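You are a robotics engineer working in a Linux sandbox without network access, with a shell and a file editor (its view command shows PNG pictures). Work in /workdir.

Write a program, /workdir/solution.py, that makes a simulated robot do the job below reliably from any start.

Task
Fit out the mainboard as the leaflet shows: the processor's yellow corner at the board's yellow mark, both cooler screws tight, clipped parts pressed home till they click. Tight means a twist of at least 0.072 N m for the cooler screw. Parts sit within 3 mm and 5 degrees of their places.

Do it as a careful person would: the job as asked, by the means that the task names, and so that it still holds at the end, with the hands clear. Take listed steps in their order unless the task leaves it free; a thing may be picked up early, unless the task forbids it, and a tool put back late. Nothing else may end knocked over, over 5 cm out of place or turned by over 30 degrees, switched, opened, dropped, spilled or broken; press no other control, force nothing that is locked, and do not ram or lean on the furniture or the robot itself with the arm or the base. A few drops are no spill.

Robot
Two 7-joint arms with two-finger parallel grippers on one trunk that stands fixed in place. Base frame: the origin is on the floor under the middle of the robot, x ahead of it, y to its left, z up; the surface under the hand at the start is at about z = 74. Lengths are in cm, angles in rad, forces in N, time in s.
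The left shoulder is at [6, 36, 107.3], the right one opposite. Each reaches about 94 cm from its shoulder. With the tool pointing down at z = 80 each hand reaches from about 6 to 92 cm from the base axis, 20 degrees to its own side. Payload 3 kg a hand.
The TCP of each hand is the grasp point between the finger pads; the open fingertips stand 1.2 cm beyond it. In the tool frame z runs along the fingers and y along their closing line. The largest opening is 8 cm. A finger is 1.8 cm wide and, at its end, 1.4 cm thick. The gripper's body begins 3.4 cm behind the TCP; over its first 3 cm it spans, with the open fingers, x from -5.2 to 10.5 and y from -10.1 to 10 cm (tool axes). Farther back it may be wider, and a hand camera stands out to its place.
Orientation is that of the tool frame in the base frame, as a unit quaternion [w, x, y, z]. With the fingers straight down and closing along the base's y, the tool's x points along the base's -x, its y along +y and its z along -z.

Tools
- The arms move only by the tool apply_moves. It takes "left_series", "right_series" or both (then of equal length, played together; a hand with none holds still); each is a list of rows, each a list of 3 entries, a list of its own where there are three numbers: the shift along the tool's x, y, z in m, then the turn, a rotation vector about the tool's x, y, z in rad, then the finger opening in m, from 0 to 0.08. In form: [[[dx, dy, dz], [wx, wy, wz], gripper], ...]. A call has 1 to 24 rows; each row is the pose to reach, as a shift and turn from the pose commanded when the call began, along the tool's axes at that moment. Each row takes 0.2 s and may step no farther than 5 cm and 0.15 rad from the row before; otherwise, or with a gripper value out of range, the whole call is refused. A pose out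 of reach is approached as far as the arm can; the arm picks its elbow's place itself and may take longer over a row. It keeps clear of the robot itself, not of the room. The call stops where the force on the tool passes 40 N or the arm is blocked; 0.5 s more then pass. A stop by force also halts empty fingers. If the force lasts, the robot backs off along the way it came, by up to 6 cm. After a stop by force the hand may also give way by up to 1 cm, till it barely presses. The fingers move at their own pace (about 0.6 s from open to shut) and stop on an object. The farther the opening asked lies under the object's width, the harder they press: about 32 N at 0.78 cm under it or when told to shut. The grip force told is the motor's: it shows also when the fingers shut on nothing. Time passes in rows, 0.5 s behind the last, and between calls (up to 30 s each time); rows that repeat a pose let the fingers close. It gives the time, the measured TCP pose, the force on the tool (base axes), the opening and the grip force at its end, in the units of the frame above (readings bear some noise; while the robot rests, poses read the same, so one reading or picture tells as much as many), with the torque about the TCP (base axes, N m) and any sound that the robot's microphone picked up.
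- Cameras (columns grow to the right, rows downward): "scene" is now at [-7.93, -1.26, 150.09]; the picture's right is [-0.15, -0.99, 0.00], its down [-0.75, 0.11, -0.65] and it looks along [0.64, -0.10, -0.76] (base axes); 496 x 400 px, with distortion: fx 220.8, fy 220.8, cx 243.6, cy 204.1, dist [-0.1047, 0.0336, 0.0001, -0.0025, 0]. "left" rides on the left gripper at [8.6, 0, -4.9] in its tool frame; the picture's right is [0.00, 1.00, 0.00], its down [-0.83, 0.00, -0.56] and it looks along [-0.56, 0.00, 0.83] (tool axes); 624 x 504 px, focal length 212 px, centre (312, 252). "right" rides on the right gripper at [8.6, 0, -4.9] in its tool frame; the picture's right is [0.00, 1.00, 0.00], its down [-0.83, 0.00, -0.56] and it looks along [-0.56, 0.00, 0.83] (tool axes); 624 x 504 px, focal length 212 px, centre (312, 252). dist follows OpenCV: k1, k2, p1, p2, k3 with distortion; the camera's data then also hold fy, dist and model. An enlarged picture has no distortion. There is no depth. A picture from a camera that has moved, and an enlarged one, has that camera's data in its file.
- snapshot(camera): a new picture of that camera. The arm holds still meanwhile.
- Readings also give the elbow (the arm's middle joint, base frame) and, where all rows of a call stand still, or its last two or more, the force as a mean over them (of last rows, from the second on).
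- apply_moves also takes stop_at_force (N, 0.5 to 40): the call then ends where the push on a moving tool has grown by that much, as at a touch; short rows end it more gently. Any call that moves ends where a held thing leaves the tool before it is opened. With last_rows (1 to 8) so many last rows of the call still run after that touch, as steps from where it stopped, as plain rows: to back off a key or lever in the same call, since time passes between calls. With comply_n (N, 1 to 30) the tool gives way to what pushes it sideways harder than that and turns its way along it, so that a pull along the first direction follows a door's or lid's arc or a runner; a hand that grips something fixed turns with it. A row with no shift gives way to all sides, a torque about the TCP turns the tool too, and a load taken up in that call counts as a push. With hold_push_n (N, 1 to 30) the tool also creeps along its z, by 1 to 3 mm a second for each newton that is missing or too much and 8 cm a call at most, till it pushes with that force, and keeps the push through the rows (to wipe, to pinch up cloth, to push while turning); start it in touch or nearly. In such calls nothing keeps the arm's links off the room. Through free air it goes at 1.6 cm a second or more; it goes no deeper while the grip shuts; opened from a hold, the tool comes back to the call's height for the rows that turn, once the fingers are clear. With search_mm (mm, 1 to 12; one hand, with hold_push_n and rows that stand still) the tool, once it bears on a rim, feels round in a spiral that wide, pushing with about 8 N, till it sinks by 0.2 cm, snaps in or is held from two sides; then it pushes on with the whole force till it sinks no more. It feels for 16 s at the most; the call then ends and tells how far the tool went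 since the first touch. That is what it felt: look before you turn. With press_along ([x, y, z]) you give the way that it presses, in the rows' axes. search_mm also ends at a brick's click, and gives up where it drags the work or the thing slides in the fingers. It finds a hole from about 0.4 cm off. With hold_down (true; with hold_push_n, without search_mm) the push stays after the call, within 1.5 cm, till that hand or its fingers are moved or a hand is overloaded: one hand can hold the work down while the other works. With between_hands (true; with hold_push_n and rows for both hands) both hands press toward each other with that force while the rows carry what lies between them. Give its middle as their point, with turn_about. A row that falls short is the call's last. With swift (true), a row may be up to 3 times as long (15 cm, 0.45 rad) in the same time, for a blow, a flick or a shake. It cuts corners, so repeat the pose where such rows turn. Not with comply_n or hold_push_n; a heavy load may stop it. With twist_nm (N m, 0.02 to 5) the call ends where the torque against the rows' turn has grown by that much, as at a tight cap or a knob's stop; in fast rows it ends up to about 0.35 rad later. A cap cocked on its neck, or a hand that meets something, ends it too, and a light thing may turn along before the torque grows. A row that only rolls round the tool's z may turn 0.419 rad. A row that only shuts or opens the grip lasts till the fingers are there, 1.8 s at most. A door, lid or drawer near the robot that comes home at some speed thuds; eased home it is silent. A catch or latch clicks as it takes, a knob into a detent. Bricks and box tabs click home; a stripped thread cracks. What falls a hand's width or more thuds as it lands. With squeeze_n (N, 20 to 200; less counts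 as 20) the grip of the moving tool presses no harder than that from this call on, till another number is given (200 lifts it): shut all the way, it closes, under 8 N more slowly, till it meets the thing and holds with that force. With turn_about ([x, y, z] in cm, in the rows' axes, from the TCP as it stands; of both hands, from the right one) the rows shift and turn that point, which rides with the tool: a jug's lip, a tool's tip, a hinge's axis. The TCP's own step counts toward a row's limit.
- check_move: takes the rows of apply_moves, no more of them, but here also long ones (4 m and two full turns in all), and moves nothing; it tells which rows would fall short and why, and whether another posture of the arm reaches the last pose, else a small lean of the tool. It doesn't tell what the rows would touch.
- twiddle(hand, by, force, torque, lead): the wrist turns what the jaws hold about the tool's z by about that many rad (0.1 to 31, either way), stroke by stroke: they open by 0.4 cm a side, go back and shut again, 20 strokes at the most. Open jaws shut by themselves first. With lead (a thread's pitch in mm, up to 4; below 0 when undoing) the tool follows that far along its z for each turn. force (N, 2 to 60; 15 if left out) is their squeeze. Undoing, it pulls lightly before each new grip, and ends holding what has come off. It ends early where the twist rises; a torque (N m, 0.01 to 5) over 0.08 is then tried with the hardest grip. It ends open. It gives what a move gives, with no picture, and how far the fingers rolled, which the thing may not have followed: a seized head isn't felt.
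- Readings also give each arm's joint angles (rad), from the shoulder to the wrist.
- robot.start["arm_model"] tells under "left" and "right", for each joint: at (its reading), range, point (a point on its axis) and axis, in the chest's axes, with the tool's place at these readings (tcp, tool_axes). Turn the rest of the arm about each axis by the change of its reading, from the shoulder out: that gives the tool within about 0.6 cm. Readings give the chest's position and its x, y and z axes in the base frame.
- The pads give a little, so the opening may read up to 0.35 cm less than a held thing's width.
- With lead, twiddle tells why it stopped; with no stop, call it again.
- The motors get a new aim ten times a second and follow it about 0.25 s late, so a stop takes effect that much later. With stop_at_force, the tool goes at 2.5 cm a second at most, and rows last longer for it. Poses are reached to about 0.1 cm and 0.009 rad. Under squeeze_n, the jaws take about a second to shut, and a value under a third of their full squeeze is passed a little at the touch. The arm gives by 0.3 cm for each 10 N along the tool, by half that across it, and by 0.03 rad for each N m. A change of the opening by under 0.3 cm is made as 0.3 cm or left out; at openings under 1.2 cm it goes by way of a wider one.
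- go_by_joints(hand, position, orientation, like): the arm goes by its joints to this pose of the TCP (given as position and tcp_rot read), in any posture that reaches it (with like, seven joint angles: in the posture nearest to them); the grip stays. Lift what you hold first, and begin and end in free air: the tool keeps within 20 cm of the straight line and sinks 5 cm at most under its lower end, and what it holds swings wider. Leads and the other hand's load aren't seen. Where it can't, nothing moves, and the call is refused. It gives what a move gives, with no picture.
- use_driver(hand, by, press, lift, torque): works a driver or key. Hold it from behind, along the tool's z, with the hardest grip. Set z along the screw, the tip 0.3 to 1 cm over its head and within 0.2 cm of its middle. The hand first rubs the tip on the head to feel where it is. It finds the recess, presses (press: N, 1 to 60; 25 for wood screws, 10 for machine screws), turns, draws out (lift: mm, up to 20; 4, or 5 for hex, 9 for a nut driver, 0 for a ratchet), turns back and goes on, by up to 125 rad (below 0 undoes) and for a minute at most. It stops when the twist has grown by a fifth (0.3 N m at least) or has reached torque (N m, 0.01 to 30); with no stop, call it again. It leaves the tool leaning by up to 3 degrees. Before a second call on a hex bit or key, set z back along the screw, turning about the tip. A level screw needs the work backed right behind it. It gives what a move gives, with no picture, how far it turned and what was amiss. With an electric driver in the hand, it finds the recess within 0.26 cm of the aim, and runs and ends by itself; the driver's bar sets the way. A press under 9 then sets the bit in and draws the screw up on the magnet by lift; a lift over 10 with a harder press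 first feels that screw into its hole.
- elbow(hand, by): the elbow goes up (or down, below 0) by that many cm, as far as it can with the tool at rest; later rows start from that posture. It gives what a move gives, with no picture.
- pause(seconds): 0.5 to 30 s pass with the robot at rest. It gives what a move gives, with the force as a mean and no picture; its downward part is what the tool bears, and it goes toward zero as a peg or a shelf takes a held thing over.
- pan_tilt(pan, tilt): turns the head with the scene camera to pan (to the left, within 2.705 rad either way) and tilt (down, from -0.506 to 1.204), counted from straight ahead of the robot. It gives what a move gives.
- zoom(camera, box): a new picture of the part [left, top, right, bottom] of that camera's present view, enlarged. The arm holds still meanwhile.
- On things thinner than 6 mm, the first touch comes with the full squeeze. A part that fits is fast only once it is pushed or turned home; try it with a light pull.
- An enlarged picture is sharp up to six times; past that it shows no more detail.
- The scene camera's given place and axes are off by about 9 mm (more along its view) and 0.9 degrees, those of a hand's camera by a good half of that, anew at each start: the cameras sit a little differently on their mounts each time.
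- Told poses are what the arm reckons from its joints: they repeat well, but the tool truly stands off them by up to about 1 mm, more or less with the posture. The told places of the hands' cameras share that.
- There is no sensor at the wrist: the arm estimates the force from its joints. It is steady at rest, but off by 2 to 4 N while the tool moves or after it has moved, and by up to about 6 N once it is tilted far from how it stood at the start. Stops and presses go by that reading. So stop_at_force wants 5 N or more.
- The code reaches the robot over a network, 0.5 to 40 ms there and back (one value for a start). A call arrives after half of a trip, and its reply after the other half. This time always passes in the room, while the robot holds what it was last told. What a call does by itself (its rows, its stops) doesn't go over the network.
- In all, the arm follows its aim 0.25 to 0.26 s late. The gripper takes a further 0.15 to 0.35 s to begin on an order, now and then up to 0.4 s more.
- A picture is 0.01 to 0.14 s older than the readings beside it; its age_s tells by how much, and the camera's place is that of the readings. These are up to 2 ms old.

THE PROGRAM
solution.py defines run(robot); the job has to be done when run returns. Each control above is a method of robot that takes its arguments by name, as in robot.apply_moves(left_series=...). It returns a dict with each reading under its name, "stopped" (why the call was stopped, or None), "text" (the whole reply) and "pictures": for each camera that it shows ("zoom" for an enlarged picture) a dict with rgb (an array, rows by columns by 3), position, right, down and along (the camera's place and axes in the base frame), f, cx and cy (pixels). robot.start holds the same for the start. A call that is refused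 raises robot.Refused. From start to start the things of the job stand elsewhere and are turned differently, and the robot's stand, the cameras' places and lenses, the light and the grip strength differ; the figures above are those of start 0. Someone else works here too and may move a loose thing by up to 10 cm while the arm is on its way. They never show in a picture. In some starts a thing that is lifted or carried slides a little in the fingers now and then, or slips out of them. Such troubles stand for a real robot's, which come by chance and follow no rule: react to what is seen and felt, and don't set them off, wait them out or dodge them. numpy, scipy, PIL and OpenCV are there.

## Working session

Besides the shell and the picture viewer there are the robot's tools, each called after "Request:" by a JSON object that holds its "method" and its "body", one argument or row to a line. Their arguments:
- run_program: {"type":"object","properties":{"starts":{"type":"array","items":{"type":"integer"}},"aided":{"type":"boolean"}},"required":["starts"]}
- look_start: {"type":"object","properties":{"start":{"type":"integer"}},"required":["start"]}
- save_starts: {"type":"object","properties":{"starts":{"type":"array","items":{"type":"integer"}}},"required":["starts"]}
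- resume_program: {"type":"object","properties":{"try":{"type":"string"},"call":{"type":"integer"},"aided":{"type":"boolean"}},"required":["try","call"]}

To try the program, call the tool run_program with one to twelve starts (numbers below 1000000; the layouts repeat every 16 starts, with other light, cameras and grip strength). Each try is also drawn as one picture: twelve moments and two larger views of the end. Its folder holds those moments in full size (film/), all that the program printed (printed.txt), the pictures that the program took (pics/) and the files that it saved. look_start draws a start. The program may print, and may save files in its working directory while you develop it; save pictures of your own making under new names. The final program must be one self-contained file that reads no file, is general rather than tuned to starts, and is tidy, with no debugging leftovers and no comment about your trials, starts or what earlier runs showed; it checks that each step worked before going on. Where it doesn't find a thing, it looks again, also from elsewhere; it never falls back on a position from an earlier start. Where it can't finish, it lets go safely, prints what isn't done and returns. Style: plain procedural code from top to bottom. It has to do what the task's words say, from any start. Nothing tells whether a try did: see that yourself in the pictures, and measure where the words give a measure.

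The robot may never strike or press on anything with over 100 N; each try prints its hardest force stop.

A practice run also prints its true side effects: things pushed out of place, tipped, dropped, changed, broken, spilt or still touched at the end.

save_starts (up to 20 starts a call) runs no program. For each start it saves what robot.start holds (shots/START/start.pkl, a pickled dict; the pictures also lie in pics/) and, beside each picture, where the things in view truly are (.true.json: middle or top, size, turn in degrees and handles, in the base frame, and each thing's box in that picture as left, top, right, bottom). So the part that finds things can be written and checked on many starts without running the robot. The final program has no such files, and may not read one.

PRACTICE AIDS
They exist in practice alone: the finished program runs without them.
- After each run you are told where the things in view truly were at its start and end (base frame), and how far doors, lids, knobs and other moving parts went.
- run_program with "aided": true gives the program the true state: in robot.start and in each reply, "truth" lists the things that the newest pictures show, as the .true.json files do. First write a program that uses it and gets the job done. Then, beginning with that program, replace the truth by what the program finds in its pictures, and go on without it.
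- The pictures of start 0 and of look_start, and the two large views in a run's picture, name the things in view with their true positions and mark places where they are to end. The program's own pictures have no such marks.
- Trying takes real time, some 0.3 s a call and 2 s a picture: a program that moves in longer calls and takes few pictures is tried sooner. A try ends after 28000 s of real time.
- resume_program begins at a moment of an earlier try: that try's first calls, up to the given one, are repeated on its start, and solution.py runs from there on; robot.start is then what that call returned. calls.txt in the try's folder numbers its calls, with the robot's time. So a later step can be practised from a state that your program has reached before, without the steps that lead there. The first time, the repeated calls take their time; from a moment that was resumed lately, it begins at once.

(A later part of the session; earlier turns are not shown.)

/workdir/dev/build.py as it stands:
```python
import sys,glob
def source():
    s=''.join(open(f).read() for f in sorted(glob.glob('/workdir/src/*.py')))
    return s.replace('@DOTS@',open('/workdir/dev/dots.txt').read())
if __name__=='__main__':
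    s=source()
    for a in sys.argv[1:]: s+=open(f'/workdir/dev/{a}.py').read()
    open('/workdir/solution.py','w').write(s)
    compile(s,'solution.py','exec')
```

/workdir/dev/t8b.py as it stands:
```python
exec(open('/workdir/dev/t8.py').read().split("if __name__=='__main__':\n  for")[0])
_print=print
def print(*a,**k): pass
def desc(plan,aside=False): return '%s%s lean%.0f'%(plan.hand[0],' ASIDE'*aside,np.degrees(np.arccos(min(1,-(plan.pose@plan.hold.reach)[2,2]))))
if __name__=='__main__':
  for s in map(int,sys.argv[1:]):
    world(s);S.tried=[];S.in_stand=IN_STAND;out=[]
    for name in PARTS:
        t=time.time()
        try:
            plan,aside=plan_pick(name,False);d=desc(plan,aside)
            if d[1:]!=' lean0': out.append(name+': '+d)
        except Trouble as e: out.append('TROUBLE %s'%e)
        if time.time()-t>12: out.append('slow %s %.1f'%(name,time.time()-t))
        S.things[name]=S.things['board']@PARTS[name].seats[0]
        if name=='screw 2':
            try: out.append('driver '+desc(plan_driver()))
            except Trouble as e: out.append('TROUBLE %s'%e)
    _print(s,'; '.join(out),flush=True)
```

```bash
cd /workdir && cat src/e_look.py src/f_find.py; cat dev/hooks.py; cat dev/e13.py dev/e15.py
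```

```text
# ---------------------------------------------------------------- looking

def photograph(hand, target, half):
    """An enlarged picture that shows half cm all round the target."""
    rest()
    plain = S.plain[hand]
    size = np.array(plain.rgb.shape[1::-1])
    local = apply(inverse(tool(hand) @ S.mount[hand]), target)
    span = size * np.clip(half * plain.f * np.linalg.norm(local) / max(local[2], 1) ** 2 / size[1], 1 / 14, 0.499)
    middle = np.clip(pixels(plain, local), span, size - span)
    reply = call("zoom", camera=hand, box=np.round(np.append(middle - span, middle + span)).astype(int).tolist())
    return as_view(hand, reply["pictures"]["zoom"])


def view_pose(hand, target, distance, yaw, lean, ahead):
    """The tool's pose whose camera sees the target from this distance, ahead degrees off the tool's z."""
    rotation = turn("z", yaw) @ turn("y", -lean) @ DOWN
    eye = target - distance * apply(rotation @ turn("y", -ahead), [0, 0, 1])
    return shift(*(eye - apply(rotation, S.mount[hand][:3, 3]))) @ rotation


def view_poses(hand, target, distance, around, lean, name):
    """Poses in reach that see the target, turned by about around degrees from the usual one; the best first.

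    If a thing is named, those are preferred from which no other thing hides it.
    """
    options = [(abs(more) / 40 + abs(leaning - lean) / 20 + abs(ahead - 18) / 18 + 4 * (farther - 1),
                view_pose(hand, target, distance * farther, outward(hand, target) + around + more, leaning, ahead))
               for more in (0, -25, 25, -50, 50, -80, 80) for leaning in {lean, -20, 0, 15, 30}
               for ahead in (4, 18, 32) for farther in (1, 1.3, 1.7)]
    costs, poses = map(np.array, zip(*options))
    if name:
        points = target + CORNERS * [0.3, 0.3, 0.1] + [0, 0, 0.2]
        eyes = np.repeat((poses @ S.mount[hand])[:, :3, 3], 8, 0)
        costs += 5 * covered(np.tile(points, (len(poses), 1)), eyes, obstacles(name)).reshape(-1, 8).mean(1)
    poses = poses[np.argsort(costs, kind="stable")]
    angles, room = postures(hand, poses)
    return poses[(room > 0.15) & (gaps(poses, carried(hand), obstacles()) > 2) & (arm_gaps(hand, angles) > 1)]


def look_at(target, distance, half, around=0, lean=0, hands=HANDS, name=None):
    """Looks at the target with the nearest hand that is free and gets there."""
    for hand in sorted(hands, key=lambda hand: np.linalg.norm(shoulder(hand) - target)):
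        for pose in [] if S.held[hand] else view_poses(hand, target, distance, around * side_of(hand), lean, name)[:4]:
            try:
                travel(hand, pose)
                return photograph(hand, target, half)
            except NoWay:
                continue
    raise NoWay("no camera can be brought near")


def start_up(robot):
    S.robot, S.reading, S.models, S.things = robot, robot.start, {}, {}
    S.sounds, S.seats, S.lost, S.tight, S.tried, S.doubt = "", {}, {}, [], [], False
    S.random, S.in_stand, S.before, S.rejected = np.random.default_rng(0), IN_STAND, [], []
    S.arms, S.chest = robot.start["arm_model"], shift(*robot.start["chest position"])
    S.chest[:3, :3] = np.transpose(robot.start["chest axes"])
    S.opening, S.held = dict.fromkeys(HANDS, 8.0), dict.fromkeys(HANDS)
    S.aim, S.resting, S.mount = {hand: tool(hand) for hand in HANDS}, True, {}
    S.balance = {hand: np.ones(3, np.float32) for hand in HANDS}
    S.plain = {hand: as_view(hand, robot.start["pictures"][hand]) for hand in HANDS}
    for hand in HANDS:
        picture = robot.start["pictures"][hand]
        told = shift(*picture["position"])
        told[:3, :3] = Rotation.from_matrix(np.transpose([picture[k] for k in ("right", "down", "along")])).as_matrix()
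        S.mount[hand] = inverse(tool(hand)) @ told

# ---------------------------------------------------------------- finding the things

UPRIGHT_CARD = shift(z=TABLE + 0.6)
POSTURES = {  # how each thing may rest, apart from its place and its turn about the vertical
    "board": [shift(z=TABLE + 1.6)],
    "leaflet": [shift(z=TABLE + 0.4) @ turn("y", 30)],
    "processor": [shift(z=TABLE + 1.5)],
    "driver": [shift(z=TABLE + 0.65)],
    "screw": [shift(z=TABLE + 0.17) @ turn("y", 75)],
    "memory": [UPRIGHT_CARD],
    "network card": [UPRIGHT_CARD],
    "video card": [UPRIGHT_CARD] + [shift(z=TABLE + 0.4 + 1.9 * np.sin(np.radians(abs(lean)))) @ turn("x", lean)
                                    for lean in (25, 50, 70, 90, 90, 90)],
}
ON_TABLE = {"screw": POSTURES["screw"], "video card": [shift(z=TABLE + 1.97) @ turn("x", 90)], "memory": [],
            "network card": []}  # how a thing is laid on the bare table, if not upright
IN_HOLDER = {"memory 1": flat(-1, -10.4, 0.6, -90), "memory 2": flat(-1, -6, 0.6, -90),
             "network card": shift(-1.4, 0.64, 0.6), "video card": shift(-2.4, 8.66, 0.6)}
IN_STAND = shift(4.2, 0, 0.65)
CARDS, SCREWS = tuple(IN_HOLDER), ("screw 1", "screw 2")


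def middle_of(name):
    return apply(S.things[name], model_of(name).middle)


def balance_white(views):
    """Takes the table for grey."""
    for hand in HANDS:
        colours = np.concatenate([view.rgb[::6, ::6].reshape(-1, 3) for view in views if view.hand == hand]) + 1.0
        S.balance[hand] = (1 / np.median(colours / colours.mean(1, keepdims=True), 0)).astype(np.float32)


def table_edge(views):
    """The x at which the table begins."""
    xs = np.arange(15, 60, 0.25)
    points = np.stack(np.broadcast_arrays(xs[:, None], np.arange(-55, 56, 2), TABLE), -1)
    rises = []
    for view in views:
        near, far = (project(view, points + [dx, 0, 0]) for dx in (-1.5, 1.5))
        grey = np.log(view.rgb.mean(2) + 5)
        rise = grey[cells(grey, far)] - grey[cells(grey, near)]
        rises.append(np.where(in_picture(view, near) & in_picture(view, far), rise.clip(-0.3, 0.3), np.nan))
    rises = np.hstack(rises)
    return xs[(np.nansum(rises, 1) / (np.isfinite(rises).sum(1) + 10)).argmax()]


def blanked(views, names):
    """The views with the floor, the fingers and the named things wiped out."""
    copies = []
    for view in views:
        spots = np.stack(np.meshgrid(*map(np.arange, view.rgb.shape[1::-1])), -1)[::4, ::4]
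        mask = (on_level(view, spots, TABLE)[..., 0] > S.table_edge - 1).astype(np.uint8)
        mask = cv2.resize(mask, view.rgb.shape[1::-1]) * view.open
        for pose, half in zip(*joined(fingers_in(view), *[boxes_of(name) for name in names if name in S.things])):
            corners = project(view, apply(pose, CORNERS * (half + 0.15))).clip(-5000, 5000)
            cv2.fillConvexPoly(mask, cv2.convexHull(corners.astype(np.int32)), 0)
        copies.append(SimpleNamespace(**{**vars(view), "open": mask}))
    return copies


def open_round(name, view, point):
    """The view with all wiped out but what can be seen of a small thing near this point."""
    spots = np.stack(np.meshgrid(*map(np.arange, view.rgb.shape[1::-1])), -1)[::4, ::4]
    points = on_level(view, spots, point[2] + 0.4)
    mask = np.linalg.norm(points - point, axis=2) < 2.2
    mask[mask] = ~covered(points[mask], camera(view)[:3, 3], obstacles(name))
    return SimpleNamespace(**{**vars(view), "open": cv2.resize(np.uint8(mask), view.rgb.shape[1::-1])})


def changed(old, new):
    """A mask of the spots that differ between two pictures taken from about the same place."""
    spots = np.stack(np.meshgrid(*map(np.arange, new.rgb.shape[1::-1])), -1) + 0.5
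    spots = np.float32(project(old, on_level(new, spots, TABLE + 2.5)) - 0.5)
    then, now = (np.log(view.rgb.astype(np.float32).mean(2) + 25) for view in (old, new))
    spots -= cv2.phaseCorrelate(cv2.remap(then, spots, None, cv2.INTER_LINEAR), now)[0]
    then = cv2.remap(then, spots, None, cv2.INTER_LINEAR)
    then += np.median(now - then)
    change = 0
    for blur in (0.8, 2.5):
        a, b = (cv2.GaussianBlur(image, (0, 0), blur) for image in (then, now))
        change += np.abs(b - b.clip(cv2.erode(a, None), cv2.dilate(a, None)))
    change = cv2.GaussianBlur(change * in_picture(old, spots, 10), (0, 0), 3)
    return cv2.dilate(np.uint8(change > max(0.03, 0.3 * change.max())), np.ones((15, 15)))


def blurs_for(name, views, point, coarsest):
    finest = max(0.8 / max(sharpness(view, point) for view in views), 0.012 * model_of(name).radius)
    return np.geomspace(max(coarsest, finest), finest, 4)


def resting(name, pose, height=TABLE):
    """The pose with the thing's middle over the origin and its lowest point at this height."""
    model = model_of(name)
    return shift(*-apply(pose, model.middle)[:2], height - apply(pose, model.edge)[:, 2].min()) @ pose


def tumbled(name, last):
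    """Postures in which a thing may have landed: as it last was or on any side, aslant, on top of things."""
    sides = [np.eye(4), turn("x", 180), turn("x", 90), turn("x", -90), turn("y", 90), turn("y", -90)]
    depths = np.repeat(model_of(name).half[::-1], 2)
    sides = [side for side, depth in zip(sides, depths) if depth < 2.1 * depths.min()]
    sides += [last] * (len(sides) // 2)
    if name in SCREWS:
        sides = POSTURES["screw"] * 5 + [turn("y", lean) for lean in (20, 45, 60, 90, 115, 145, 180)]
    return [resting(name, spin(S.random.normal(size=3) * S.random.choice([0, 0.1, 0.25])) @ sides[k % len(sides)],
                    TABLE + S.random.choice([0, 0, 1.6, 1.6, 2.3, S.random.uniform(0, 5.5)])) for k in range(300)]


def in_reach(poses):
    return np.min([np.linalg.norm(poses[:, :2, 3] - shoulder(hand)[:2], axis=1) for hand in HANDS], 0) < 97


def search(name, views, near=(60, 0), radius=100.0, count=24):
    """Looks near a point for a thing that rests as usual. Gives poses and scores, best first."""
    poses = guesses(name, views, POSTURES.get(name.rstrip(" 12"), [shift(z=TABLE)]), 6000, near, radius)
    if name == "leaflet":
        poses = poses[(poses[:, 1, 1] > 0.7) & (poses[:, 0, 3] > near[0] - 22)]  # it faces the robot
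    else:
        poses = poses[in_reach(poses)]
    if not len(poses):
        return poses, np.zeros(0)
    blurs = blurs_for(name, views, poses[:, :3, 3].mean(0), 0.14 * model_of(name).radius)
    return climb(name, views, poses, blurs, count=count)


def search_fallen(name, views, near, radius, last):
    """Looks near a point for a thing that may have landed anyhow. Gives poses, best first."""
    model, maps, postures = model_of(name), relief(name), tumbled(name, last)
    colours = set(model.colour) & set(range(len(HUES)))
    views = blanked(views, [other for other in known("board") if colours & set(model_of(other).colour)])
    below = np.vstack([swung(postures, S.random.uniform(0, 2 * np.pi, 20000)),
                       swung([resting(name, last)], S.random.normal(0, 0.3, 10000))])
    below[:, :2, 3] += near[:2] + S.random.normal(size=(len(below), 2)) * S.random.uniform(0.05, 0.5, (len(below), 1)) * min(radius, 10)
    below[:, 2, 3] -= clearance(name, below, maps[0])
    poses = guesses(name, views, postures, 100000 * (radius > 2), near, radius)
    poses = np.vstack([below, S.random.permutation(poses[(misfit(name, poses, maps) < 0.3) & in_reach(poses)])[:40000]])
    return climb(name, views, poses, blurs_for(name, views, near, 0.14 * model.radius), FREE, 64, maps)[0]


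def known(*left_out):
    return [name for name in S.things if name not in left_out and name not in [h[0] for h in S.held.values() if h]]


def find_holder(views):
    """Finds the card holder by the memory sticks in it, and takes the cards to stand in their places."""
    sticks = search("memory", blanked(views, known()), count=64)[0]
    poses = np.concatenate([sticks @ inverse(IN_HOLDER[name]) for name in ("memory 1", "memory 2")])
    scores = likeness("holder", views, poses, 0.3)
    for name in ("memory 1", "memory 2", "network card"):
        scores += likeness(name, views, poses @ IN_HOLDER[name], 0.3)
    S.things["holder"] = climb("holder", views, poses[[scores.argmax()]], [0.2, 0.1])[0][0]
    for name in ("memory 1", "memory 2", "network card"):
        S.things[name] = S.things["holder"] @ IN_HOLDER[name]


def specks(views):
    """The places of small things that lie on the bare table, the clearest first."""
    found = []
    for view in blanked(views, known()):
        grey = np.log(cv2.GaussianBlur(view.rgb.astype(np.float32).mean(2), (0, 0), 0.8) + 8)
        rough = np.abs(grey - cv2.GaussianBlur(grey, (0, 0), 3)).clip(0, 0.15)
        speck = (cv2.GaussianBlur(rough, (0, 0), 4) - 1.7 * cv2.GaussianBlur(rough * view.open, (0, 0), 12))
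        speck *= cv2.erode(view.open, np.ones((9, 9)), borderValue=0)
        v, u = np.nonzero((speck == cv2.dilate(speck, np.ones((15, 15)))) & (speck > 0.004))
        found += zip(speck[v, u], on_level(view, np.column_stack([u, v]), TABLE + 0.4))
    places = []
    for _, place in sorted(found, key=lambda pair: -pair[0]):
        if S.table_edge + 2.5 < place[0] < 100 and all(np.linalg.norm(place - other) > 2 for other in places):
            places.append(place)
    return places


def take_stock(views):
    """Gives each thing the place where it most likely is."""
    for name in ("stand", "holder", "leaflet", "video card", "block", "rest", "frame", "low sink", "tall sink",
                 "drive sink", "chipset sink", "fan", "cooler"):
        if name == "holder":
            find_holder(views)
            continue
        region = {"video card": lambda: (middle_of("holder"), 28),
                  "leaflet": lambda: (middle_of("board") + [35, 0, 0], 28)}.get(name, tuple)()
        poses, scores = search(name, blanked(views, known(name, "holder" if name == "video card" else "")), *region)
        print(name, np.round(scores[:3], 2), show(poses[0]))  #dbg
        if not len(poses):
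            raise Trouble(f"the {name} is not to be seen")
        S.things[name] = poses[0]
        if name == "stand":
            poses = np.array([poses[0], poses[0] @ turn("z", 180)])
            S.things[name] = poses[likeness("driver", views, poses @ IN_STAND, 0.4).argmax()]
            S.things["driver"] = S.things[name] @ IN_STAND
    S.things["processor"] = raised(S.things["rest"], 1.5)


def renew(name, views):
    """Notes the thing's new place if the views show it to have moved; tells whether they do."""
    old, radius = S.things[name], model_of(name).radius
    alike = [other for other in known(name) if other[:-1] == name[:-1]]
    poses = search(name, blanked(views, ["board", "leaflet"] + alike), middle_of(name), 12 + radius)[0]
    if not len(poses):
        return False
    new = poses[0] @ turn("z", 180 * (name == "stand" and apart(old, poses[0])[1] > 90))
    if np.diff(likeness(name, views, np.array([old, new]), 0.05 * radius)) < 0.35:
        return False
    print("moved", name, show(old), show(new))  #dbg
    S.things[name] = new
    return True


def renew_stock():
    """Surveys the table for loose things that have moved. Gives the views."""
    views = survey()
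    for name in known("board", "leaflet", *SCREWS, *S.seats):
        renew(name, views)
    S.doubt = False
    return views


def survey():
    """Pictures of the whole table from high up."""
    views = []
    for hand, y, xs in (("right", -40, (32, 50, 66)), ("left", 36, (32, 50, 66)), ("left", 0, (66, 50, 32))):
        for x in xs:
            travel(hand, shift(x + 8.6, y, 108) @ turn("y", -15 if x > 60 else 0) @ DOWN)
            views.append(as_view(hand, call("zoom", camera=hand, box=[156, 30, 468, 282])["pictures"]["zoom"]))
            keep("survey", views[-1])  #dbg
    return views


def find_board_and_mounts(board):
    """Looks at the board from several sides with each camera."""
    matches = []
    for hand in HANDS[::-1]:
        for around, lean in ((0, 0), (-60, 20), (-120, 0), (-30, -25)):
            view = look_at(board[:3, 3], 20, 8, around, lean, [hand])
            match = match_dots(view, board, 3.5)
            print(hand, around, lean, match and (show(match[0]), len(match[1])), joints(hand))  #dbg
            keep("board", view)  #dbg
            if match:
                matches.append((view, *match[1:]))
    if min(sum(view.hand == hand for view, _, _ in matches) for hand in HANDS) < 2:
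        raise Trouble("the board's dots are not to be seen")
    return calibrate(matches, board)


def fit(name, views, pose, doubt, freedom=LEVEL):
    """Fits a thing that is within about doubt cm of the pose to close views. Gives its pose and its match."""
    model = model_of(name)
    blurs = blurs_for(name, views, apply(pose, model.middle), doubt)
    starts = climb(name, views, jiggled(name, pose[None], 300, doubt, freedom)[0], blurs, freedom, count=8)[0][:3]
    spread = np.where(freedom, np.repeat([0.5, 0.5 / model.radius], 3), [0.02, 0.02, 0.04, 0.002, 0.002, 0.002])
    others = obstacles(name, "holder") if S.things else None
    fits = [refine(name, views, start, start, spread, shift(*apply(start, model.middle)), others, 3 * blurs[-1])
            for start in [pose, *starts]]
    return max(fits, key=lambda found: found[1] + 0.06 * (found is fits[0]))

# ---- dev hooks
import pickle as _pk, time as _tm, os as _os, glob as _gl, traceback as _tb
np.set_printoptions(precision=3, suppress=True, linewidth=170)
LOG = []
S.calls = 0
def dump(name='log.pkl'): _pk.dump(LOG, open(name, 'wb'))
def show(p): return '(%.2f %.2f %.2f y%.1f t%.1f)'%(*p[:3,3],heading(p),np.degrees(np.arccos(max(-1,min(1,p[2,2])))))
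def six(p): return '[%.2f %.2f %.2f | %.1f %.1f %.1f]'%(*p[:3,3],*np.degrees(rotation_vector(p)))
def _plain(v): return SimpleNamespace(**{**vars(v),'maps':[],'rgb':cv2.imencode('.jpg',v.rgb,[1,96])[1],'open':cv2.imencode('.png',v.open)[1]})
def keep(tag,v,**kw):
    LOG.append(dict(tag=tag,view=_plain(v),mount=dict(S.mount),balance=dict(S.balance),things=dict(S.things),held=dict(S.held),call=S.calls,table_edge=getattr(S,"table_edge",30),truth=getattr(S,"truth",None),**kw));return v
def checkpoint(tag):
    d={k:v for k,v in vars(S).items() if k not in ('robot','models','reading')}
    d['before']=[]
    _pk.dump((tag,S.reading['time_s'],S.reading['left_position'],S.reading['right_position'],d),open('state_%s_%d.pkl'%(tag.replace(' ','_'),S.calls),'wb'));print('CHECKPOINT',tag,S.calls,S.reading['time_s'],'cpu %.0f'%_tm.process_time(),'MB',__import__('resource').getrusage(0).ru_maxrss//1024)
def restore(robot,path):
    tag,t,l,r,d=_pk.load(open(_gl.glob('/workdir/runs/'+path)[0],'rb'))
    S.sounds,S.seats,S.lost,S.tight,S.tried,S.doubt,S.in_stand='',{},{},[],[],False,IN_STAND
    vars(S).update(d);S.robot=robot;S.reading=robot.start;S.models={}
    print('RESTORED',tag,t,robot.start['time_s'],l,robot.start['left_position'])
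say=print
_dbg=open('debug.txt','w')
def print(*a,**k): say('%d:'%S.calls,*a,file=_dbg,flush=True)
def brief(r,args):
    h=[x for x in HANDS if x+'_series' in args or args.get('hand')==x]
    return ' '.join('%s f%s tq%s w%.2f g%.0f'%(x[0],r[x+'_force'],r[x+'_wrist_torque'],r[x+'_grip_width'],r[x+'_gripper_force']) for x in h).replace(', ',',')+' | '+'|'.join(l.replace('the force on the tool changed by as much as was asked; the commanded pose now lies on the row\'s line, as far along as the tool got','FORCE') for l in r['text'].split('\n') if not l.startswith(('left_','right_','chest','head pan','time_s','left joints','right joints')))
class Enough(Exception): pass
S.troubles=0;MAX_TROUBLES=10
def trouble_seen(t):
    say(S.calls,t);S.troubles+=1
    if S.troubles>=MAX_TROUBLES: raise Enough
def guarded(f):
    def run(robot):
        try: f(robot)
        except Enough: say('enough')
        except Exception: say(S.calls,_tb.format_exc()[-500:]);print(_tb.format_exc())
        finally: dump()
    return run
run=guarded(run)
_TN={'board':'bare mainboard','processor':'processor','frame':'socket frame','cooler':'processor cooler','tall sink':'tall regulator heat sink','low sink':'low regulator heat sink','chipset sink':'chipset heat sink','drive sink':'drive heat sink','screw':'cooler screw','fan':'cooler fan','memory':'memory stick','video card':'video card','network card':'network card'}
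_seen={};_call0=call
def call(name,**a):
    r=_call0(name,**a)
    T=r.get('truth')
    if T and name=='zoom':
        T=[t for t in (T['things'] if isinstance(T,dict) else T) if 'centre' in t and 'yaw' in t]
        S.truth=T
        for h in HANDS:
            if S.held[h]:
                n,g=S.held[h];k=n.rstrip(' 12');p=tool(h)@g;m=apply(p,model_of(n).middle)
                c=[t for t in T if t['name']==_TN.get(k) or (k=='driver' and 'electric' in t['name'] and 'stand' not in t['name'])]
                if c:
                    t=min(c,key=lambda t:np.linalg.norm(t['centre']-m))
                    print('TRUE held',n,'off(tool)',(tool(h)[:3,:3].T@(t['centre']-m)).round(2),'in tool',apply(inverse(tool(h)),t['centre']).round(2),'yaw',t['yaw'],'tilt',t['tilt'],'belief',show(p))
        hn=[_TN.get(x[0].rstrip(' 12')) for x in S.held.values() if x]
        for t in T:
            if t['name'] in hn: continue
            old=_seen.setdefault(t['name'],[]);c=np.array([*t['centre'],t['yaw']/10,t['tilt']/10])
            if old and min(abs(c-o).max() for o in old)>0.35 and (len(old)>1 or t['name'] not in('cooler screw','memory stick')): print('TRUE moved',t['name'],t['centre'],t['yaw'],t['tilt'],'first',old[0])
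            if not old or min(abs(c-o).max() for o in old)>0.35: old.append(c)
    return r
# drop campaign: every named part is let fall once at a random point of its carry
_rng=np.random.default_rng(int(_tm.time()*1000)%100000);_due={};_travel0=travel;_pick0=pick;MAX_TROUBLES=99
def let_fall(hand,rest_):
    name=S.held[hand][0];print('DROP',name,show(held_pose(hand)))
    S.opening[hand]=min(8,width(hand)+1.2)
    call('apply_moves',**{hand+'_series':rows(hand,(list(rest_)+[rest_[-1]]*4)[:4])});review_aim(hand,0)
    move(hand,raised(tool(hand),3)) if not check_none(hand) else 0
def check_none(hand):
    h=S.held[hand];S.held[hand]=None;move(hand,tool(hand)@shift(z=-3));set_fingers(hand,0);S.lost[h[0]]=S.dropped;S.things.pop(h[0],None)
    raise Trouble('DROPPED '+h[0])
def travel(hand,goal,alone=True):
    name=S.held[hand] and S.held[hand][0]
    if name and _due.get(name):
        _due[name]-=1
        if not _due[name]:
            if alone: park(other_hand(hand))
            way=route(hand,S.aim[hand],goal,all_but(hand))
            if way:
                k=min(len(way)-1,int(_rng.uniform(0.35,1.15)*len(way)))
                if k: follow(hand,way[:k])
                S.dropped=way[min(k+1,len(way)-1)]@S.held[hand][1]
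                let_fall(hand,way[k:])
    return _travel0(hand,goal,alone)
_ts0=trouble_seen;_cnt={}
def trouble_seen(t):
    _cnt.setdefault(S.now,[]).append('%d %s'%(S.calls,str(t)[-42:]));checkpoint('trouble') if 'DROPPED' not in str(t) else 0
    if len(_cnt[S.now])>=8: raise Enough

_left={};_bring0=bring_over;_top0=shows_top;_force=set()
def bring_over(hand,seat,height):
    n=S.held[hand][0]
    if _left.get(n): _left[n]-=1;_due[n]=1
    return _bring0(hand,seat,height)
def shows_top(name,view,pose):
    r=_top0(name,view,pose)
    if name in _force: _force.discard(name);print('FORCED flip',r);return False
    return r
def campaign(robot,names,drops,flips=()):
    start_up(robot);S.now='ready';get_ready()
    for name in names:
        if name in SCREWS+('fan',) and 'cooler' not in S.seats or name=='cooler' and 'processor' not in S.seats: continue
        S.now=name;_left[name]=drops.get(name,0);c=S.calls
        if name in flips: _force.add(name);S.lost[name]=S.things.pop(name)
        try: install(name)
        except (Enough,Trouble): pass
        T=_cnt.get(name,[]);U=[t for t in T if 'DROPPED' not in t]
        if name not in S.seats or U: say(name,'OK' if name in S.seats else 'FAILED',c,len(T)-len(U),U[:3])
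        checkpoint(name)
        if any(S.held.values()): clear_hands()
    clear_hands();say(S.calls,'done',len(S.seats))

_bring1=bring_over
@guarded
def run(robot):
    k=int(_os.getcwd().split('start')[-1])
    start_up(robot);S.now='ready';get_ready()
    drops={'memory %d'%(1+k%2):1,'network card':1,'video card':1}
    for name in list(PARTS)[:9]+['driver']+list(PARTS)[9:]:
        S.now=name;_left[name]=drops.get(name,0) if name!='driver' else int(k%3==0);c=S.calls
        try: install(name) if name!='driver' else tighten_screws()
        except (Enough,Trouble): pass
        ok=name in S.seats if name!='driver' else len(S.tight)==2 and driver_stands()
        T=_cnt.get(name,[]);U=[t for t in T if 'DROPPED' not in t]
        if not ok or U: say(name,'OK' if ok else 'FAILED',c,len(T)-len(U),U[:3])
        checkpoint(name)
        if any(S.held.values()): clear_hands()
        if not ok and name not in CARDS+('driver',): break
    clear_hands();say(S.calls,'done',len(S.seats))
```

```bash
cd /workdir && cat dev/off.py; cat dev/s.sh; cat dev/t11.py; cat dev/lint.py; ls runs/043*; ls runs/043_start243 | head -30
```

```text
import sys,pickle,glob,time
sys.path.insert(0,'/workdir/dev')
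from build import source
exec(compile(source(),'SRC','exec'))
np.set_printoptions(precision=3,suppress=True,linewidth=170)
def load(run):
    L=pickle.load(open(glob.glob(f'/workdir/runs/{run}/log.pkl')[-1],'rb'))
    for l in L:
        for v in (l.get('view'),l.get('old')):
            if v is not None and v.rgb.ndim<3: v.rgb=cv2.imdecode(v.rgb,1);v.open=cv2.imdecode(v.open,0)
    return L
def mont(ims,cols,out='/tmp/a.png',sc=1,gam=0.75,labels=None):
    h=max(i.shape[0] for i in ims);w=max(i.shape[1] for i in ims)
    rows=(len(ims)+cols-1)//cols
    M=np.zeros((rows*h,cols*w,3),np.uint8)
    for i,im in enumerate(ims):
        im=(255*(np.clip(im,0,255)/255.)**gam).astype(np.uint8).copy()
        if im.ndim==2: im=np.dstack([im]*3)
        if labels: cv2.putText(im,str(labels[i]),(4,24),0,0.55/sc,(255,255,0),2)
        M[(i//cols)*h:(i//cols)*h+im.shape[0],(i%cols)*w:(i%cols)*w+im.shape[1]]=im
    if sc!=1: M=cv2.resize(M,None,fx=sc,fy=sc,interpolation=cv2.INTER_AREA)
    cv2.imwrite(out,M[...,::-1])
def oldview(l):
    T=l.get('tool')
    if T is None: T=shift(*l['pose'][0]);T[:3,:3]=l['pose'][1]
    q=Rotation.from_matrix(T[:3,:3]).as_quat();h=l['hand']
    S.reading={h+'_tcp_rot':[q[3],*q[:3]],h+'_position':T[:3,3],h+'_grip_width':l.get('g',8)}
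    v=as_view(h,l['cam']);v.tag=l['tag'];v.truth=l.get('truth');return v
def fresh():
    CAM=shift(8.6,0,-4.9);CAM[:3,:3]=np.array([[0,1,0],[-0.8264,0,-0.563],[-0.563,0,0.8264]]).T;S.mount={h:CAM.copy() for h in HANDS};S.balance={h:np.ones(3,np.float32) for h in HANDS};S.random=np.random.default_rng(0)
S.models={};fresh()
def draw(v,items,im=None,col=(255,0,255),r=1):
    im=v.rgb.copy() if im is None else im
    for n,p in items:
        m=model_of(n);e=visible_edges(m,apply(inverse(p),camera(v)[:3,3]),m.cores)
        for u in project(v,apply(p,m.edge[e])):
            if abs(u).max()<2000: cv2.circle(im,(int(u[0]*4-2),int(u[1]*4-2)),int(r*3),col,-1,shift=2)
    return im
def show(p): return '(%.2f %.2f %.2f y%.1f t%.1f)'%(*p[:3,3],heading(p),np.degrees(np.arccos(min(1,p[2,2]))))
def six(p): return '[%.2f %.2f %.2f | %.1f %.1f %.1f]'%(*p[:3,3],*np.degrees(rotation_vector(p)))
def state(path):
    d=pickle.load(open(glob.glob('/workdir/runs/'+path)[0],'rb'))[-1];vars(S).update(d)
def ray(v,uv):
    c=camera(v);return c[:3,3],unit(c[:3,:3]@np.append((np.array(uv)-v.centre)/v.f,1))
def tri(*obs):
    A=0;b=0
    for v,uv in obs:
        o,d=ray(v,uv);M=np.eye(3)-np.outer(d,d);A=A+M;b=b+M@o
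    p=np.linalg.solve(A,b);return p,[np.linalg.norm(np.cross(p-ray(v,uv)[0],ray(v,uv)[1])).round(3) for v,uv in obs]
def fake(widths={}):
    S.reading={}
    for h in HANDS:
        T=S.aim[h];q=Rotation.from_matrix(T[:3,:3]).as_quat()
        S.reading.update({h+'_tcp_rot':[q[3],*q[:3]],h+'_position':T[:3,3],h+'_grip_width':widths.get(h,S.opening[h]),h+'_joint angles':postures(h,[T])[0][0]})
def why(hand,start,goal,others,n=12):
    own=carried(hand);ends=gaps([start,goal],own,others);print('ends',ends,'rooms',postures(hand,[start,goal])[1],'j7',postures(hand,[start,goal])[0][:,6])
    for k,way in enumerate(plain_ways(hand,start,goal)):
        fine=np.array([p for a,b in zip([start]+way,way) for p in line(a,b,1.5,4)])
        lee=[e+0.3*np.linalg.norm(fine[:,:2,3]-p[:2,3],axis=1)-0.15 for e,p in zip(ends,(start,goal))]
        g=gaps(fine,own,others)-np.minimum(np.min(lee,0),1.5);a,room=postures(hand,[start]+way)
        if k%3==0 and k<3*n: print(k,len(way),'top %.0f gap %.2f at %d/%d room %.2f at %d dj %.1f arm %.1f'%(fine[:,2,3].max(),g.min(),g.argmin(),len(g),room[2:].min(),room[2:].argmin(),np.abs(np.diff(a[:,6])).max(),arm_gaps(hand,a).min()))
#!/bin/bash
# s.sh run from to [width] : the essentials only
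awk -F: -v a=$2 -v b=$3 '$1+0>=a && $1+0<=b' /workdir/runs/$1*/debug.txt | grep -E "DROP|TRUE moved|inspect|pick |hover|reach in|shut|in hand|Trying|handover|taker|put down|lowered|moved|searched|seated|plan" | grep -v "yellow" | sed 's/ first .*//; s/ [lr] f\[.*//; s/network card/N/; s/video card/V/; s/memory stick/M/; s/memory /M/; s/Trying again/!!/' | sed -E 's/([0-9]\.[0-9]{2})[0-9]+/\1/g' | cut -c1-${4:-140}
exec(open('/workdir/dev/t8b.py').read().split("if __name__=='__main__':\n  for s in map(int,sys.argv[1:]):\n    world(s);S.tried")[0])
s=int(sys.argv[1])
world(s);S.tried=[];S.in_stand=IN_STAND
sides={'x90':turn('x',90),'x-90':turn('x',-90),'y90':turn('y',90),'y-90':turn('y',-90),'down':turn('x',180)}
for name in list(PARTS):
    if name in('memory 2',):
        S.things[name]=S.things['board']@PARTS[name].seats[0];continue
    out=[];m=model_of(name);spot=apply(free_spots(name,[shift(z=TABLE)])[0],m.middle)
    depth={'x90':1,'x-90':1,'y90':0,'y-90':0,'down':2}
    for k,R in sides.items():
        if m.half[depth[k]]>2.1*m.half.min() or name in SCREWS and k!='down' or name=='frame': continue
        for yaw in (20,130):
            S.things[name]=flat(*spot[:2],0,yaw)@resting(name,R);t=time.time()
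            try:
                plan,aside=plan_pick(name,False);d=desc(plan,aside)
                if not aside and not np.isfinite(seat_costs(name,plan.hand,SimpleNamespace(grasp=plan.hold.grasp[None],span=np.array([plan.hold.span])))[0]): d+=' PASS'
            except Trouble as e: d='NONE'
            out.append('%s:%s%s'%(k,d,' %.0fs'%(time.time()-t) if time.time()-t>10 else ''))
    _print(name,spot[:2].round(),'; '.join(out),flush=True)
    S.things[name]=S.things['board']@PARTS[name].seats[0]
    if name=='screw 2':
        spot=apply(free_spots('fan')[0],[0,0,0]);old=S.things['driver']
        for yaw in (0,90,180,270):
            S.things['driver']=flat(40,-30,0,yaw)@resting('driver',turn('y',90))
            try: _print('driver',yaw,desc(plan_driver()))
            except Trouble as e: _print('driver',yaw,e)
        S.things['driver']=old
import sys,dis,builtins,types,re
src=open(sys.argv[1] if len(sys.argv)>1 else '/workdir/solution.py').read()
code=compile(src,'s','exec');defined=set();used=set()
def walk(c):
    for i in dis.get_instructions(c):
        if i.opname in('STORE_NAME','STORE_GLOBAL'): defined.add(i.argval)
        if i.opname in('LOAD_GLOBAL','LOAD_NAME'): used.add(i.argval)
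    for k in c.co_consts:
        if isinstance(k,types.CodeType): walk(k)
walk(code)
print('undefined',used-defined-set(dir(builtins)));print('unused',defined-used)
a=set(re.findall(r'\bS\.(\w+)',src));print('S',sorted(a))
print('long',[i+1 for i,l in enumerate(src.split('\n')) if len(l)>120 and '#dbg' not in l][:30])
runs/043_start241:
calls.txt
debug.txt
film
film.png
log.pkl
pics
printed.txt
solution.py
state_chipset_sink_674.pkl
state_cooler_706.pkl
state_drive_912.pkl
state_drive_930.pkl
state_drive_sink_629.pkl
state_driver_948.pkl
state_fan_982.pkl
state_frame_485.pkl
state_low_sink_515.pkl
state_meeting_1184.pkl
state_meeting_1420.pkl
state_meeting_1464.pkl
state_meeting_1522.pkl
state_meeting_1584.pkl
state_meeting_415.pkl
state_meeting_752.pkl
state_meeting_857.pkl
state_memory_1_1018.pkl
state_memory_2_1233.pkl
state_network_card_1469.pkl
state_over_chipset_sink_654.pkl
state_over_cooler_695.pkl
state_over_drive_sink_616.pkl
state_over_fan_967.pkl
state_over_frame_468.pkl
state_over_low_sink_503.pkl
state_over_memory_1_1007.pkl
state_over_memory_2_1200.pkl
state_over_processor_430.pkl
state_over_processor_98.pkl
state_over_screw_1_766.pkl
state_over_screw_2_876.pkl
state_over_tall_sink_534.pkl
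state_over_video_card_1601.pkl
state_picked_memory_2_1171.pkl
state_picked_network_card_1409.pkl
state_picked_network_card_1454.pkl
state_picked_processor_402.pkl
state_picked_screw_1_740.pkl
state_picked_screw_2_846.pkl
state_picked_video_card_1507.pkl
state_picked_video_card_1574.pkl
state_processor_446.pkl
state_screw_1_797.pkl
state_screw_2_891.pkl
state_stock_54.pkl
state_tall_sink_553.pkl
state_trouble_1116.pkl
state_trouble_1291.pkl
state_trouble_1315.pkl
state_trouble_1349.pkl
state_trouble_1364.pkl
state_trouble_1379.pkl
state_trouble_1425.pkl
state_trouble_1469.pkl
state_trouble_247.pkl
state_trouble_304.pkl
state_trouble_579.pkl
state_video_card_1635.pkl

runs/043_start243:
calls.txt
debug.txt
film
film.png
log.pkl
pics
printed.txt
solution.py
state_chipset_sink_327.pkl
state_cooler_362.pkl
state_drive_sink_279.pkl
state_frame_153.pkl
state_low_sink_202.pkl
state_over_chipset_sink_314.pkl
state_over_cooler_351.pkl
state_over_drive_sink_264.pkl
state_over_frame_136.pkl
state_over_low_sink_186.pkl
state_over_processor_95.pkl
state_over_tall_sink_223.pkl
state_processor_106.pkl
state_screw_1_614.pkl
state_stock_55.pkl
state_tall_sink_241.pkl
state_trouble_393.pkl
state_trouble_455.pkl
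state_trouble_467.pkl
state_trouble_502.pkl
state_trouble_525.pkl
state_trouble_554.pkl
state_trouble_592.pkl
state_trouble_614.pkl

runs/043_start244:
calls.txt
debug.txt
film
film.png
log.pkl
pics
printed.txt
solution.py
state_chipset_sink_286.pkl
state_cooler_318.pkl
state_drive_493.pkl
state_drive_508.pkl
state_drive_sink_250.pkl
state_driver_525.pkl
state_fan_568.pkl
state_frame_149.pkl
state_low_sink_185.pkl
state_meeting_1623.pkl
state_meeting_365.pkl
state_meeting_445.pkl
state_meeting_656.pkl
state_memory_1_692.pkl
state_memory_2_731.pkl
state_network_card_1586.pkl
state_over_chipset_sink_274.pkl
state_over_cooler_307.pkl
state_over_drive_sink_237.pkl
state_over_fan_549.pkl
state_over_frame_133.pkl
state_over_low_sink_171.pkl
state_over_memory_1_674.pkl
state_over_memory_2_718.pkl
state_over_processor_92.pkl
state_over_screw_1_386.pkl
state_over_screw_2_463.pkl
state_over_tall_sink_206.pkl
state_picked_memory_1_646.pkl
state_picked_screw_1_353.pkl
state_picked_screw_2_435.pkl
state_picked_video_card_1610.pkl
state_processor_109.pkl
state_screw_1_409.pkl
state_screw_2_472.pkl
state_stock_58.pkl
state_tall_sink_219.pkl
state_trouble_1003.pkl
state_trouble_1118.pkl
state_trouble_1228.pkl
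state_trouble_1346.pkl
state_trouble_1460.pkl
state_trouble_1586.pkl
state_trouble_1754.pkl
state_trouble_1846.pkl
state_trouble_1939.pkl
state_trouble_2078.pkl
state_trouble_2205.pkl
state_trouble_2260.pkl
state_trouble_2273.pkl
state_trouble_869.pkl
state_video_card_2273.pkl

runs/043_start245:
calls.txt
debug.txt
film
film.png
log.pkl
pics
printed.txt
solution.py
state_chipset_sink_294.pkl
state_cooler_687.pkl
state_drive_822.pkl
state_drive_839.pkl
state_drive_sink_254.pkl
state_driver_856.pkl
state_fan_909.pkl
state_frame_148.pkl
state_low_sink_176.pkl
state_meeting_1987.pkl
state_meeting_730.pkl
state_memory_1_949.pkl
state_memory_2_1269.pkl
state_network_card_1918.pkl
state_over_chipset_sink_275.pkl
state_over_cooler_313.pkl
state_over_cooler_445.pkl
state_over_cooler_572.pkl
state_over_drive_sink_240.pkl
state_over_fan_877.pkl
state_over_frame_137.pkl
state_over_low_sink_165.pkl
state_over_memory_1_932.pkl
state_over_processor_92.pkl
state_over_screw_1_750.pkl
state_over_screw_2_785.pkl
state_over_tall_sink_204.pkl
state_over_video_card_2008.pkl
state_picked_screw_1_719.pkl
state_picked_video_card_1975.pkl
state_processor_109.pkl
state_screw_1_759.pkl
state_screw_2_794.pkl
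state_stock_55.pkl
state_tall_sink_215.pkl
state_trouble_1005.pkl
state_trouble_1032.pkl
state_trouble_1075.pkl
state_trouble_1100.pkl
state_trouble_1120.pkl
state_trouble_1217.pkl
state_trouble_1269.pkl
state_trouble_1394.pkl
state_trouble_1503.pkl
state_trouble_1596.pkl
state_trouble_1705.pkl
state_trouble_1714.pkl
state_trouble_1811.pkl
state_trouble_1918.pkl
state_trouble_413.pkl
state_trouble_541.pkl
state_video_card_2022.pkl

runs/043_start246:
calls.txt
debug.txt
film
film.png
log.pkl
pics
printed.txt
solution.py
state_chipset_sink_305.pkl
state_cooler_340.pkl
state_drive_545.pkl
state_drive_564.pkl
state_drive_sink_267.pkl
state_driver_583.pkl
state_fan_620.pkl
state_frame_154.pkl
state_low_sink_193.pkl
state_meeting_1029.pkl
state_meeting_1098.pkl
state_meeting_1157.pkl
state_meeting_1224.pkl
state_meeting_1292.pkl
state_meeting_1588.pkl
state_meeting_384.pkl
state_meeting_454.pkl
state_memory_1_925.pkl
state_memory_2_961.pkl
state_network_card_1188.pkl
state_over_chipset_sink_292.pkl
state_over_cooler_327.pkl
state_over_drive_sink_256.pkl
state_over_fan_607.pkl
state_over_frame_140.pkl
state_over_low_sink_181.pkl
state_over_memory_2_949.pkl
state_over_network_card_1177.pkl
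state_over_processor_93.pkl
state_over_screw_1_401.pkl
state_over_screw_2_474.pkl
state_over_tall_sink_217.pkl
state_over_video_card_1339.pkl
state_over_video_card_1608.pkl
state_picked_network_card_1014.pkl
state_picked_network_card_1083.pkl
state_picked_network_card_1142.pkl
state_picked_screw_1_374.pkl
state_picked_screw_2_444.pkl
state_picked_video_card_1211.pkl
state_picked_video_card_1278.pkl
state_picked_video_card_1574.pkl
state_processor_104.pkl
state_screw_1_423.pkl
state_screw_2_489.pkl
state_stock_59.pkl
state_tall_sink_231.pkl
state_trouble_1034.pkl
state_trouble_1103.pkl
state_trouble_1499.pkl
state_trouble_677.pkl
state_trouble_698.pkl
state_trouble_747.pkl
state_trouble_764.pkl
state_trouble_847.pkl
state_trouble_904.pkl
state_trouble_925.pkl
state_video_card_1626.pkl

runs/043_start247:
calls.txt
debug.txt
film
film.png
log.pkl
pics
printed.txt
solution.py
state_chipset_sink_307.pkl
state_cooler_339.pkl
state_drive_522.pkl
state_drive_538.pkl
state_drive_sink_266.pkl
state_driver_556.pkl
state_fan_601.pkl
state_frame_148.pkl
state_low_sink_181.pkl
state_meeting_384.pkl
state_meeting_451.pkl
state_meeting_758.pkl
state_meeting_893.pkl
state_memory_1_634.pkl
state_memory_2_790.pkl
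state_network_card_858.pkl
state_over_chipset_sink_292.pkl
state_over_cooler_328.pkl
state_over_drive_sink_251.pkl
state_over_fan_584.pkl
state_over_frame_121.pkl
state_over_low_sink_170.pkl
state_over_memory_1_624.pkl
state_over_memory_2_773.pkl
state_over_network_card_844.pkl
state_over_processor_80.pkl
state_over_screw_1_403.pkl
state_over_screw_2_471.pkl
state_over_tall_sink_210.pkl
state_over_video_card_956.pkl
state_picked_memory_2_744.pkl
state_picked_screw_1_372.pkl
state_picked_screw_2_440.pkl
state_picked_video_card_880.pkl
state_processor_91.pkl
state_screw_1_416.pkl
state_screw_2_489.pkl
state_stock_55.pkl
state_tall_sink_229.pkl
state_trouble_721.pkl
state_video_card_971.pkl

runs/043_start250:
calls.txt
debug.txt
film
film.png
log.pkl
pics
printed.txt
solution.py
state_chipset_sink_379.pkl
state_cooler_414.pkl
state_drive_727.pkl
state_drive_741.pkl
state_drive_sink_345.pkl
state_driver_760.pkl
state_fan_807.pkl
state_frame_158.pkl
state_low_sink_201.pkl
state_meeting_1037.pkl
state_meeting_1183.pkl
state_meeting_455.pkl
state_meeting_588.pkl
state_meeting_666.pkl
state_meeting_933.pkl
state_memory_1_1073.pkl
state_memory_2_1115.pkl
state_network_card_1218.pkl
state_over_chipset_sink_366.pkl
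state_over_cooler_403.pkl
state_over_drive_sink_333.pkl
state_over_fan_788.pkl
state_over_frame_145.pkl
state_over_low_sink_184.pkl
state_over_memory_1_1057.pkl
state_over_memory_2_1097.pkl
state_over_network_card_1199.pkl
state_over_processor_100.pkl
state_over_screw_1_472.pkl
state_over_screw_2_685.pkl
state_over_tall_sink_254.pkl
state_picked_memory_1_1023.pkl
state_picked_memory_1_864.pkl
state_picked_memory_1_921.pkl
state_picked_network_card_1168.pkl
state_picked_screw_1_445.pkl
state_picked_screw_2_530.pkl
state_picked_screw_2_576.pkl
state_picked_screw_2_656.pkl
state_processor_110.pkl
state_screw_1_481.pkl
state_screw_2_701.pkl
state_stock_57.pkl
state_tall_sink_272.pkl
state_trouble_1273.pkl
state_trouble_1291.pkl
state_trouble_1320.pkl
state_trouble_1338.pkl
state_trouble_1358.pkl
state_trouble_1397.pkl
state_trouble_1418.pkl
state_trouble_220.pkl
state_trouble_292.pkl
state_trouble_538.pkl
state_trouble_607.pkl
state_trouble_872.pkl
state_trouble_942.pkl
state_video_card_1418.pkl

runs/043_start251:
calls.txt
debug.txt
film
film.png
log.pkl
pics
printed.txt
solution.py
state_chipset_sink_342.pkl
state_cooler_384.pkl
state_drive_554.pkl
state_drive_567.pkl
state_drive_sink_302.pkl
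state_driver_592.pkl
state_fan_635.pkl
state_frame_153.pkl
state_low_sink_220.pkl
state_meeting_428.pkl
state_meeting_500.pkl
state_meeting_889.pkl
state_meeting_993.pkl
state_memory_1_670.pkl
state_memory_2_825.pkl
state_network_card_928.pkl
state_over_chipset_sink_322.pkl
state_over_cooler_371.pkl
state_over_drive_sink_284.pkl
state_over_fan_617.pkl
state_over_frame_142.pkl
state_over_low_sink_200.pkl
state_over_memory_1_659.pkl
state_over_network_card_908.pkl
state_over_processor_109.pkl
state_over_screw_1_448.pkl
state_over_screw_2_518.pkl
state_over_tall_sink_246.pkl
state_picked_network_card_880.pkl
state_picked_screw_1_415.pkl
state_picked_screw_2_486.pkl
state_picked_video_card_980.pkl
state_processor_121.pkl
state_screw_1_461.pkl
state_screw_2_533.pkl
state_stock_54.pkl
state_tall_sink_260.pkl
state_trouble_1060.pkl
state_trouble_1087.pkl
state_trouble_1104.pkl
state_trouble_1123.pkl
state_trouble_1156.pkl
state_trouble_1173.pkl
state_trouble_170.pkl
state_trouble_739.pkl
state_trouble_742.pkl
state_trouble_779.pkl
state_trouble_782.pkl
state_trouble_785.pkl
state_trouble_822.pkl
state_trouble_825.pkl
state_trouble_952.pkl
state_video_card_1173.pkl

runs/043_start252:
calls.txt
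debug.txt
film
film.png
log.pkl
pics
printed.txt
solution.py
state_chipset_sink_325.pkl
state_cooler_361.pkl
state_drive_1023.pkl
state_drive_1040.pkl
state_drive_1051.pkl
state_drive_1062.pkl
state_drive_1077.pkl
state_drive_1088.pkl
state_drive_1132.pkl
state_drive_1143.pkl
state_drive_1160.pkl
state_drive_1171.pkl
state_drive_1185.pkl
state_drive_1196.pkl
state_drive_700.pkl
state_drive_712.pkl
state_drive_722.pkl
state_drive_734.pkl
state_drive_745.pkl
state_drive_756.pkl
state_drive_811.pkl
state_drive_823.pkl
state_drive_840.pkl
state_drive_851.pkl
state_drive_862.pkl
state_drive_873.pkl
state_drive_918.pkl
state_drive_929.pkl
state_drive_940.pkl
state_drive_951.pkl
state_drive_962.pkl
state_drive_979.pkl
state_drive_sink_283.pkl
state_driver_1204.pkl
state_fan_1259.pkl
state_frame_165.pkl
state_low_sink_201.pkl
state_meeting_1347.pkl
state_meeting_2242.pkl
state_meeting_2417.pkl
state_meeting_2738.pkl
state_meeting_2995.pkl
state_meeting_3280.pkl
state_meeting_461.pkl
state_meeting_551.pkl
state_memory_1_1436.pkl
state_memory_2_1473.pkl
state_network_card_2207.pkl
state_over_chipset_sink_306.pkl
state_over_cooler_346.pkl
state_over_drive_sink_269.pkl
state_over_fan_1238.pkl
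state_over_frame_154.pkl
state_over_low_sink_187.pkl
state_over_memory_1_1368.pkl
state_over_memory_2_1462.pkl
state_over_processor_118.pkl
state_over_screw_1_478.pkl
state_over_screw_2_566.pkl
state_over_tall_sink_227.pkl
state_over_video_card_2437.pkl
state_over_video_card_2756.pkl
state_over_video_card_3028.pkl
state_over_video_card_3298.pkl
state_picked_memory_1_1335.pkl
state_picked_screw_1_417.pkl
state_picked_screw_1_449.pkl
state_picked_screw_2_538.pkl
state_picked_video_card_2228.pkl
state_picked_video_card_2405.pkl
state_picked_video_card_2671.pkl
state_picked_video_card_2728.pkl
state_picked_video_card_2985.pkl
state_picked_video_card_3270.pkl
state_processor_129.pkl
state_screw_1_516.pkl
state_screw_2_575.pkl
state_stock_56.pkl
state_tall_sink_240.pkl
state_trouble_1096.pkl
state_trouble_1204.pkl
state_trouble_1595.pkl
state_trouble_1699.pkl
state_trouble_1796.pkl
state_trouble_1897.pkl
state_trouble_2003.pkl
state_trouble_2110.pkl
state_trouble_2207.pkl
state_trouble_2316.pkl
state_trouble_2345.pkl
state_trouble_2589.pkl
state_trouble_2681.pkl
state_trouble_2915.pkl
state_trouble_3195.pkl
state_trouble_3451.pkl
state_trouble_417.pkl
state_trouble_764.pkl
state_trouble_881.pkl
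state_trouble_988.pkl
state_video_card_3451.pkl

runs/043_start254:
calls.txt
debug.txt
film
film.png
log.pkl
pics
printed.txt
solution.py
state_chipset_sink_276.pkl
state_cooler_317.pkl
state_drive_493.pkl
state_drive_507.pkl
state_drive_sink_242.pkl
state_driver_524.pkl
state_fan_572.pkl
state_frame_135.pkl
state_low_sink_170.pkl
state_meeting_367.pkl
state_meeting_434.pkl
state_meeting_657.pkl
state_memory_1_1184.pkl
state_memory_2_1227.pkl
state_network_card_1861.pkl
state_over_chipset_sink_262.pkl
state_over_cooler_303.pkl
state_over_drive_sink_228.pkl
state_over_fan_554.pkl
state_over_frame_122.pkl
state_over_low_sink_156.pkl
state_over_memory_1_1119.pkl
state_over_memory_1_674.pkl
state_over_memory_1_720.pkl
state_over_memory_1_939.pkl
state_over_memory_2_1208.pkl
state_over_processor_84.pkl
state_over_screw_1_384.pkl
state_over_screw_2_449.pkl
state_over_tall_sink_189.pkl
state_picked_memory_1_645.pkl
state_picked_screw_1_357.pkl
state_picked_screw_2_422.pkl
state_processor_95.pkl
state_screw_1_401.pkl
state_screw_2_469.pkl
state_stock_56.pkl
state_tall_sink_208.pkl
state_trouble_1082.pkl
state_trouble_1184.pkl
state_trouble_1372.pkl
state_trouble_1511.pkl
state_trouble_1607.pkl
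state_trouble_1615.pkl
state_trouble_1623.pkl
state_trouble_1731.pkl
state_trouble_1861.pkl
state_trouble_1878.pkl
state_trouble_1890.pkl
state_trouble_1901.pkl
state_trouble_1956.pkl
state_trouble_1976.pkl
state_trouble_1995.pkl
state_trouble_2049.pkl
state_trouble_2069.pkl
state_trouble_694.pkl
state_trouble_786.pkl
state_trouble_851.pkl
state_trouble_866.pkl
state_trouble_881.pkl
state_video_card_2069.pkl
calls.txt
debug.txt
film
film.png
log.pkl
pics
printed.txt
solution.py
state_chipset_sink_327.pkl
state_cooler_362.pkl
state_drive_sink_279.pkl
state_frame_153.pkl
state_low_sink_202.pkl
state_over_chipset_sink_314.pkl
state_over_cooler_351.pkl
state_over_drive_sink_264.pkl
state_over_frame_136.pkl
state_over_low_sink_186.pkl
state_over_processor_95.pkl
state_over_tall_sink_223.pkl
state_processor_106.pkl
state_screw_1_614.pkl
state_stock_55.pkl
state_tall_sink_241.pkl
state_trouble_393.pkl
state_trouble_455.pkl
state_trouble_467.pkl
state_trouble_502.pkl
state_trouble_525.pkl
state_trouble_554.pkl
```

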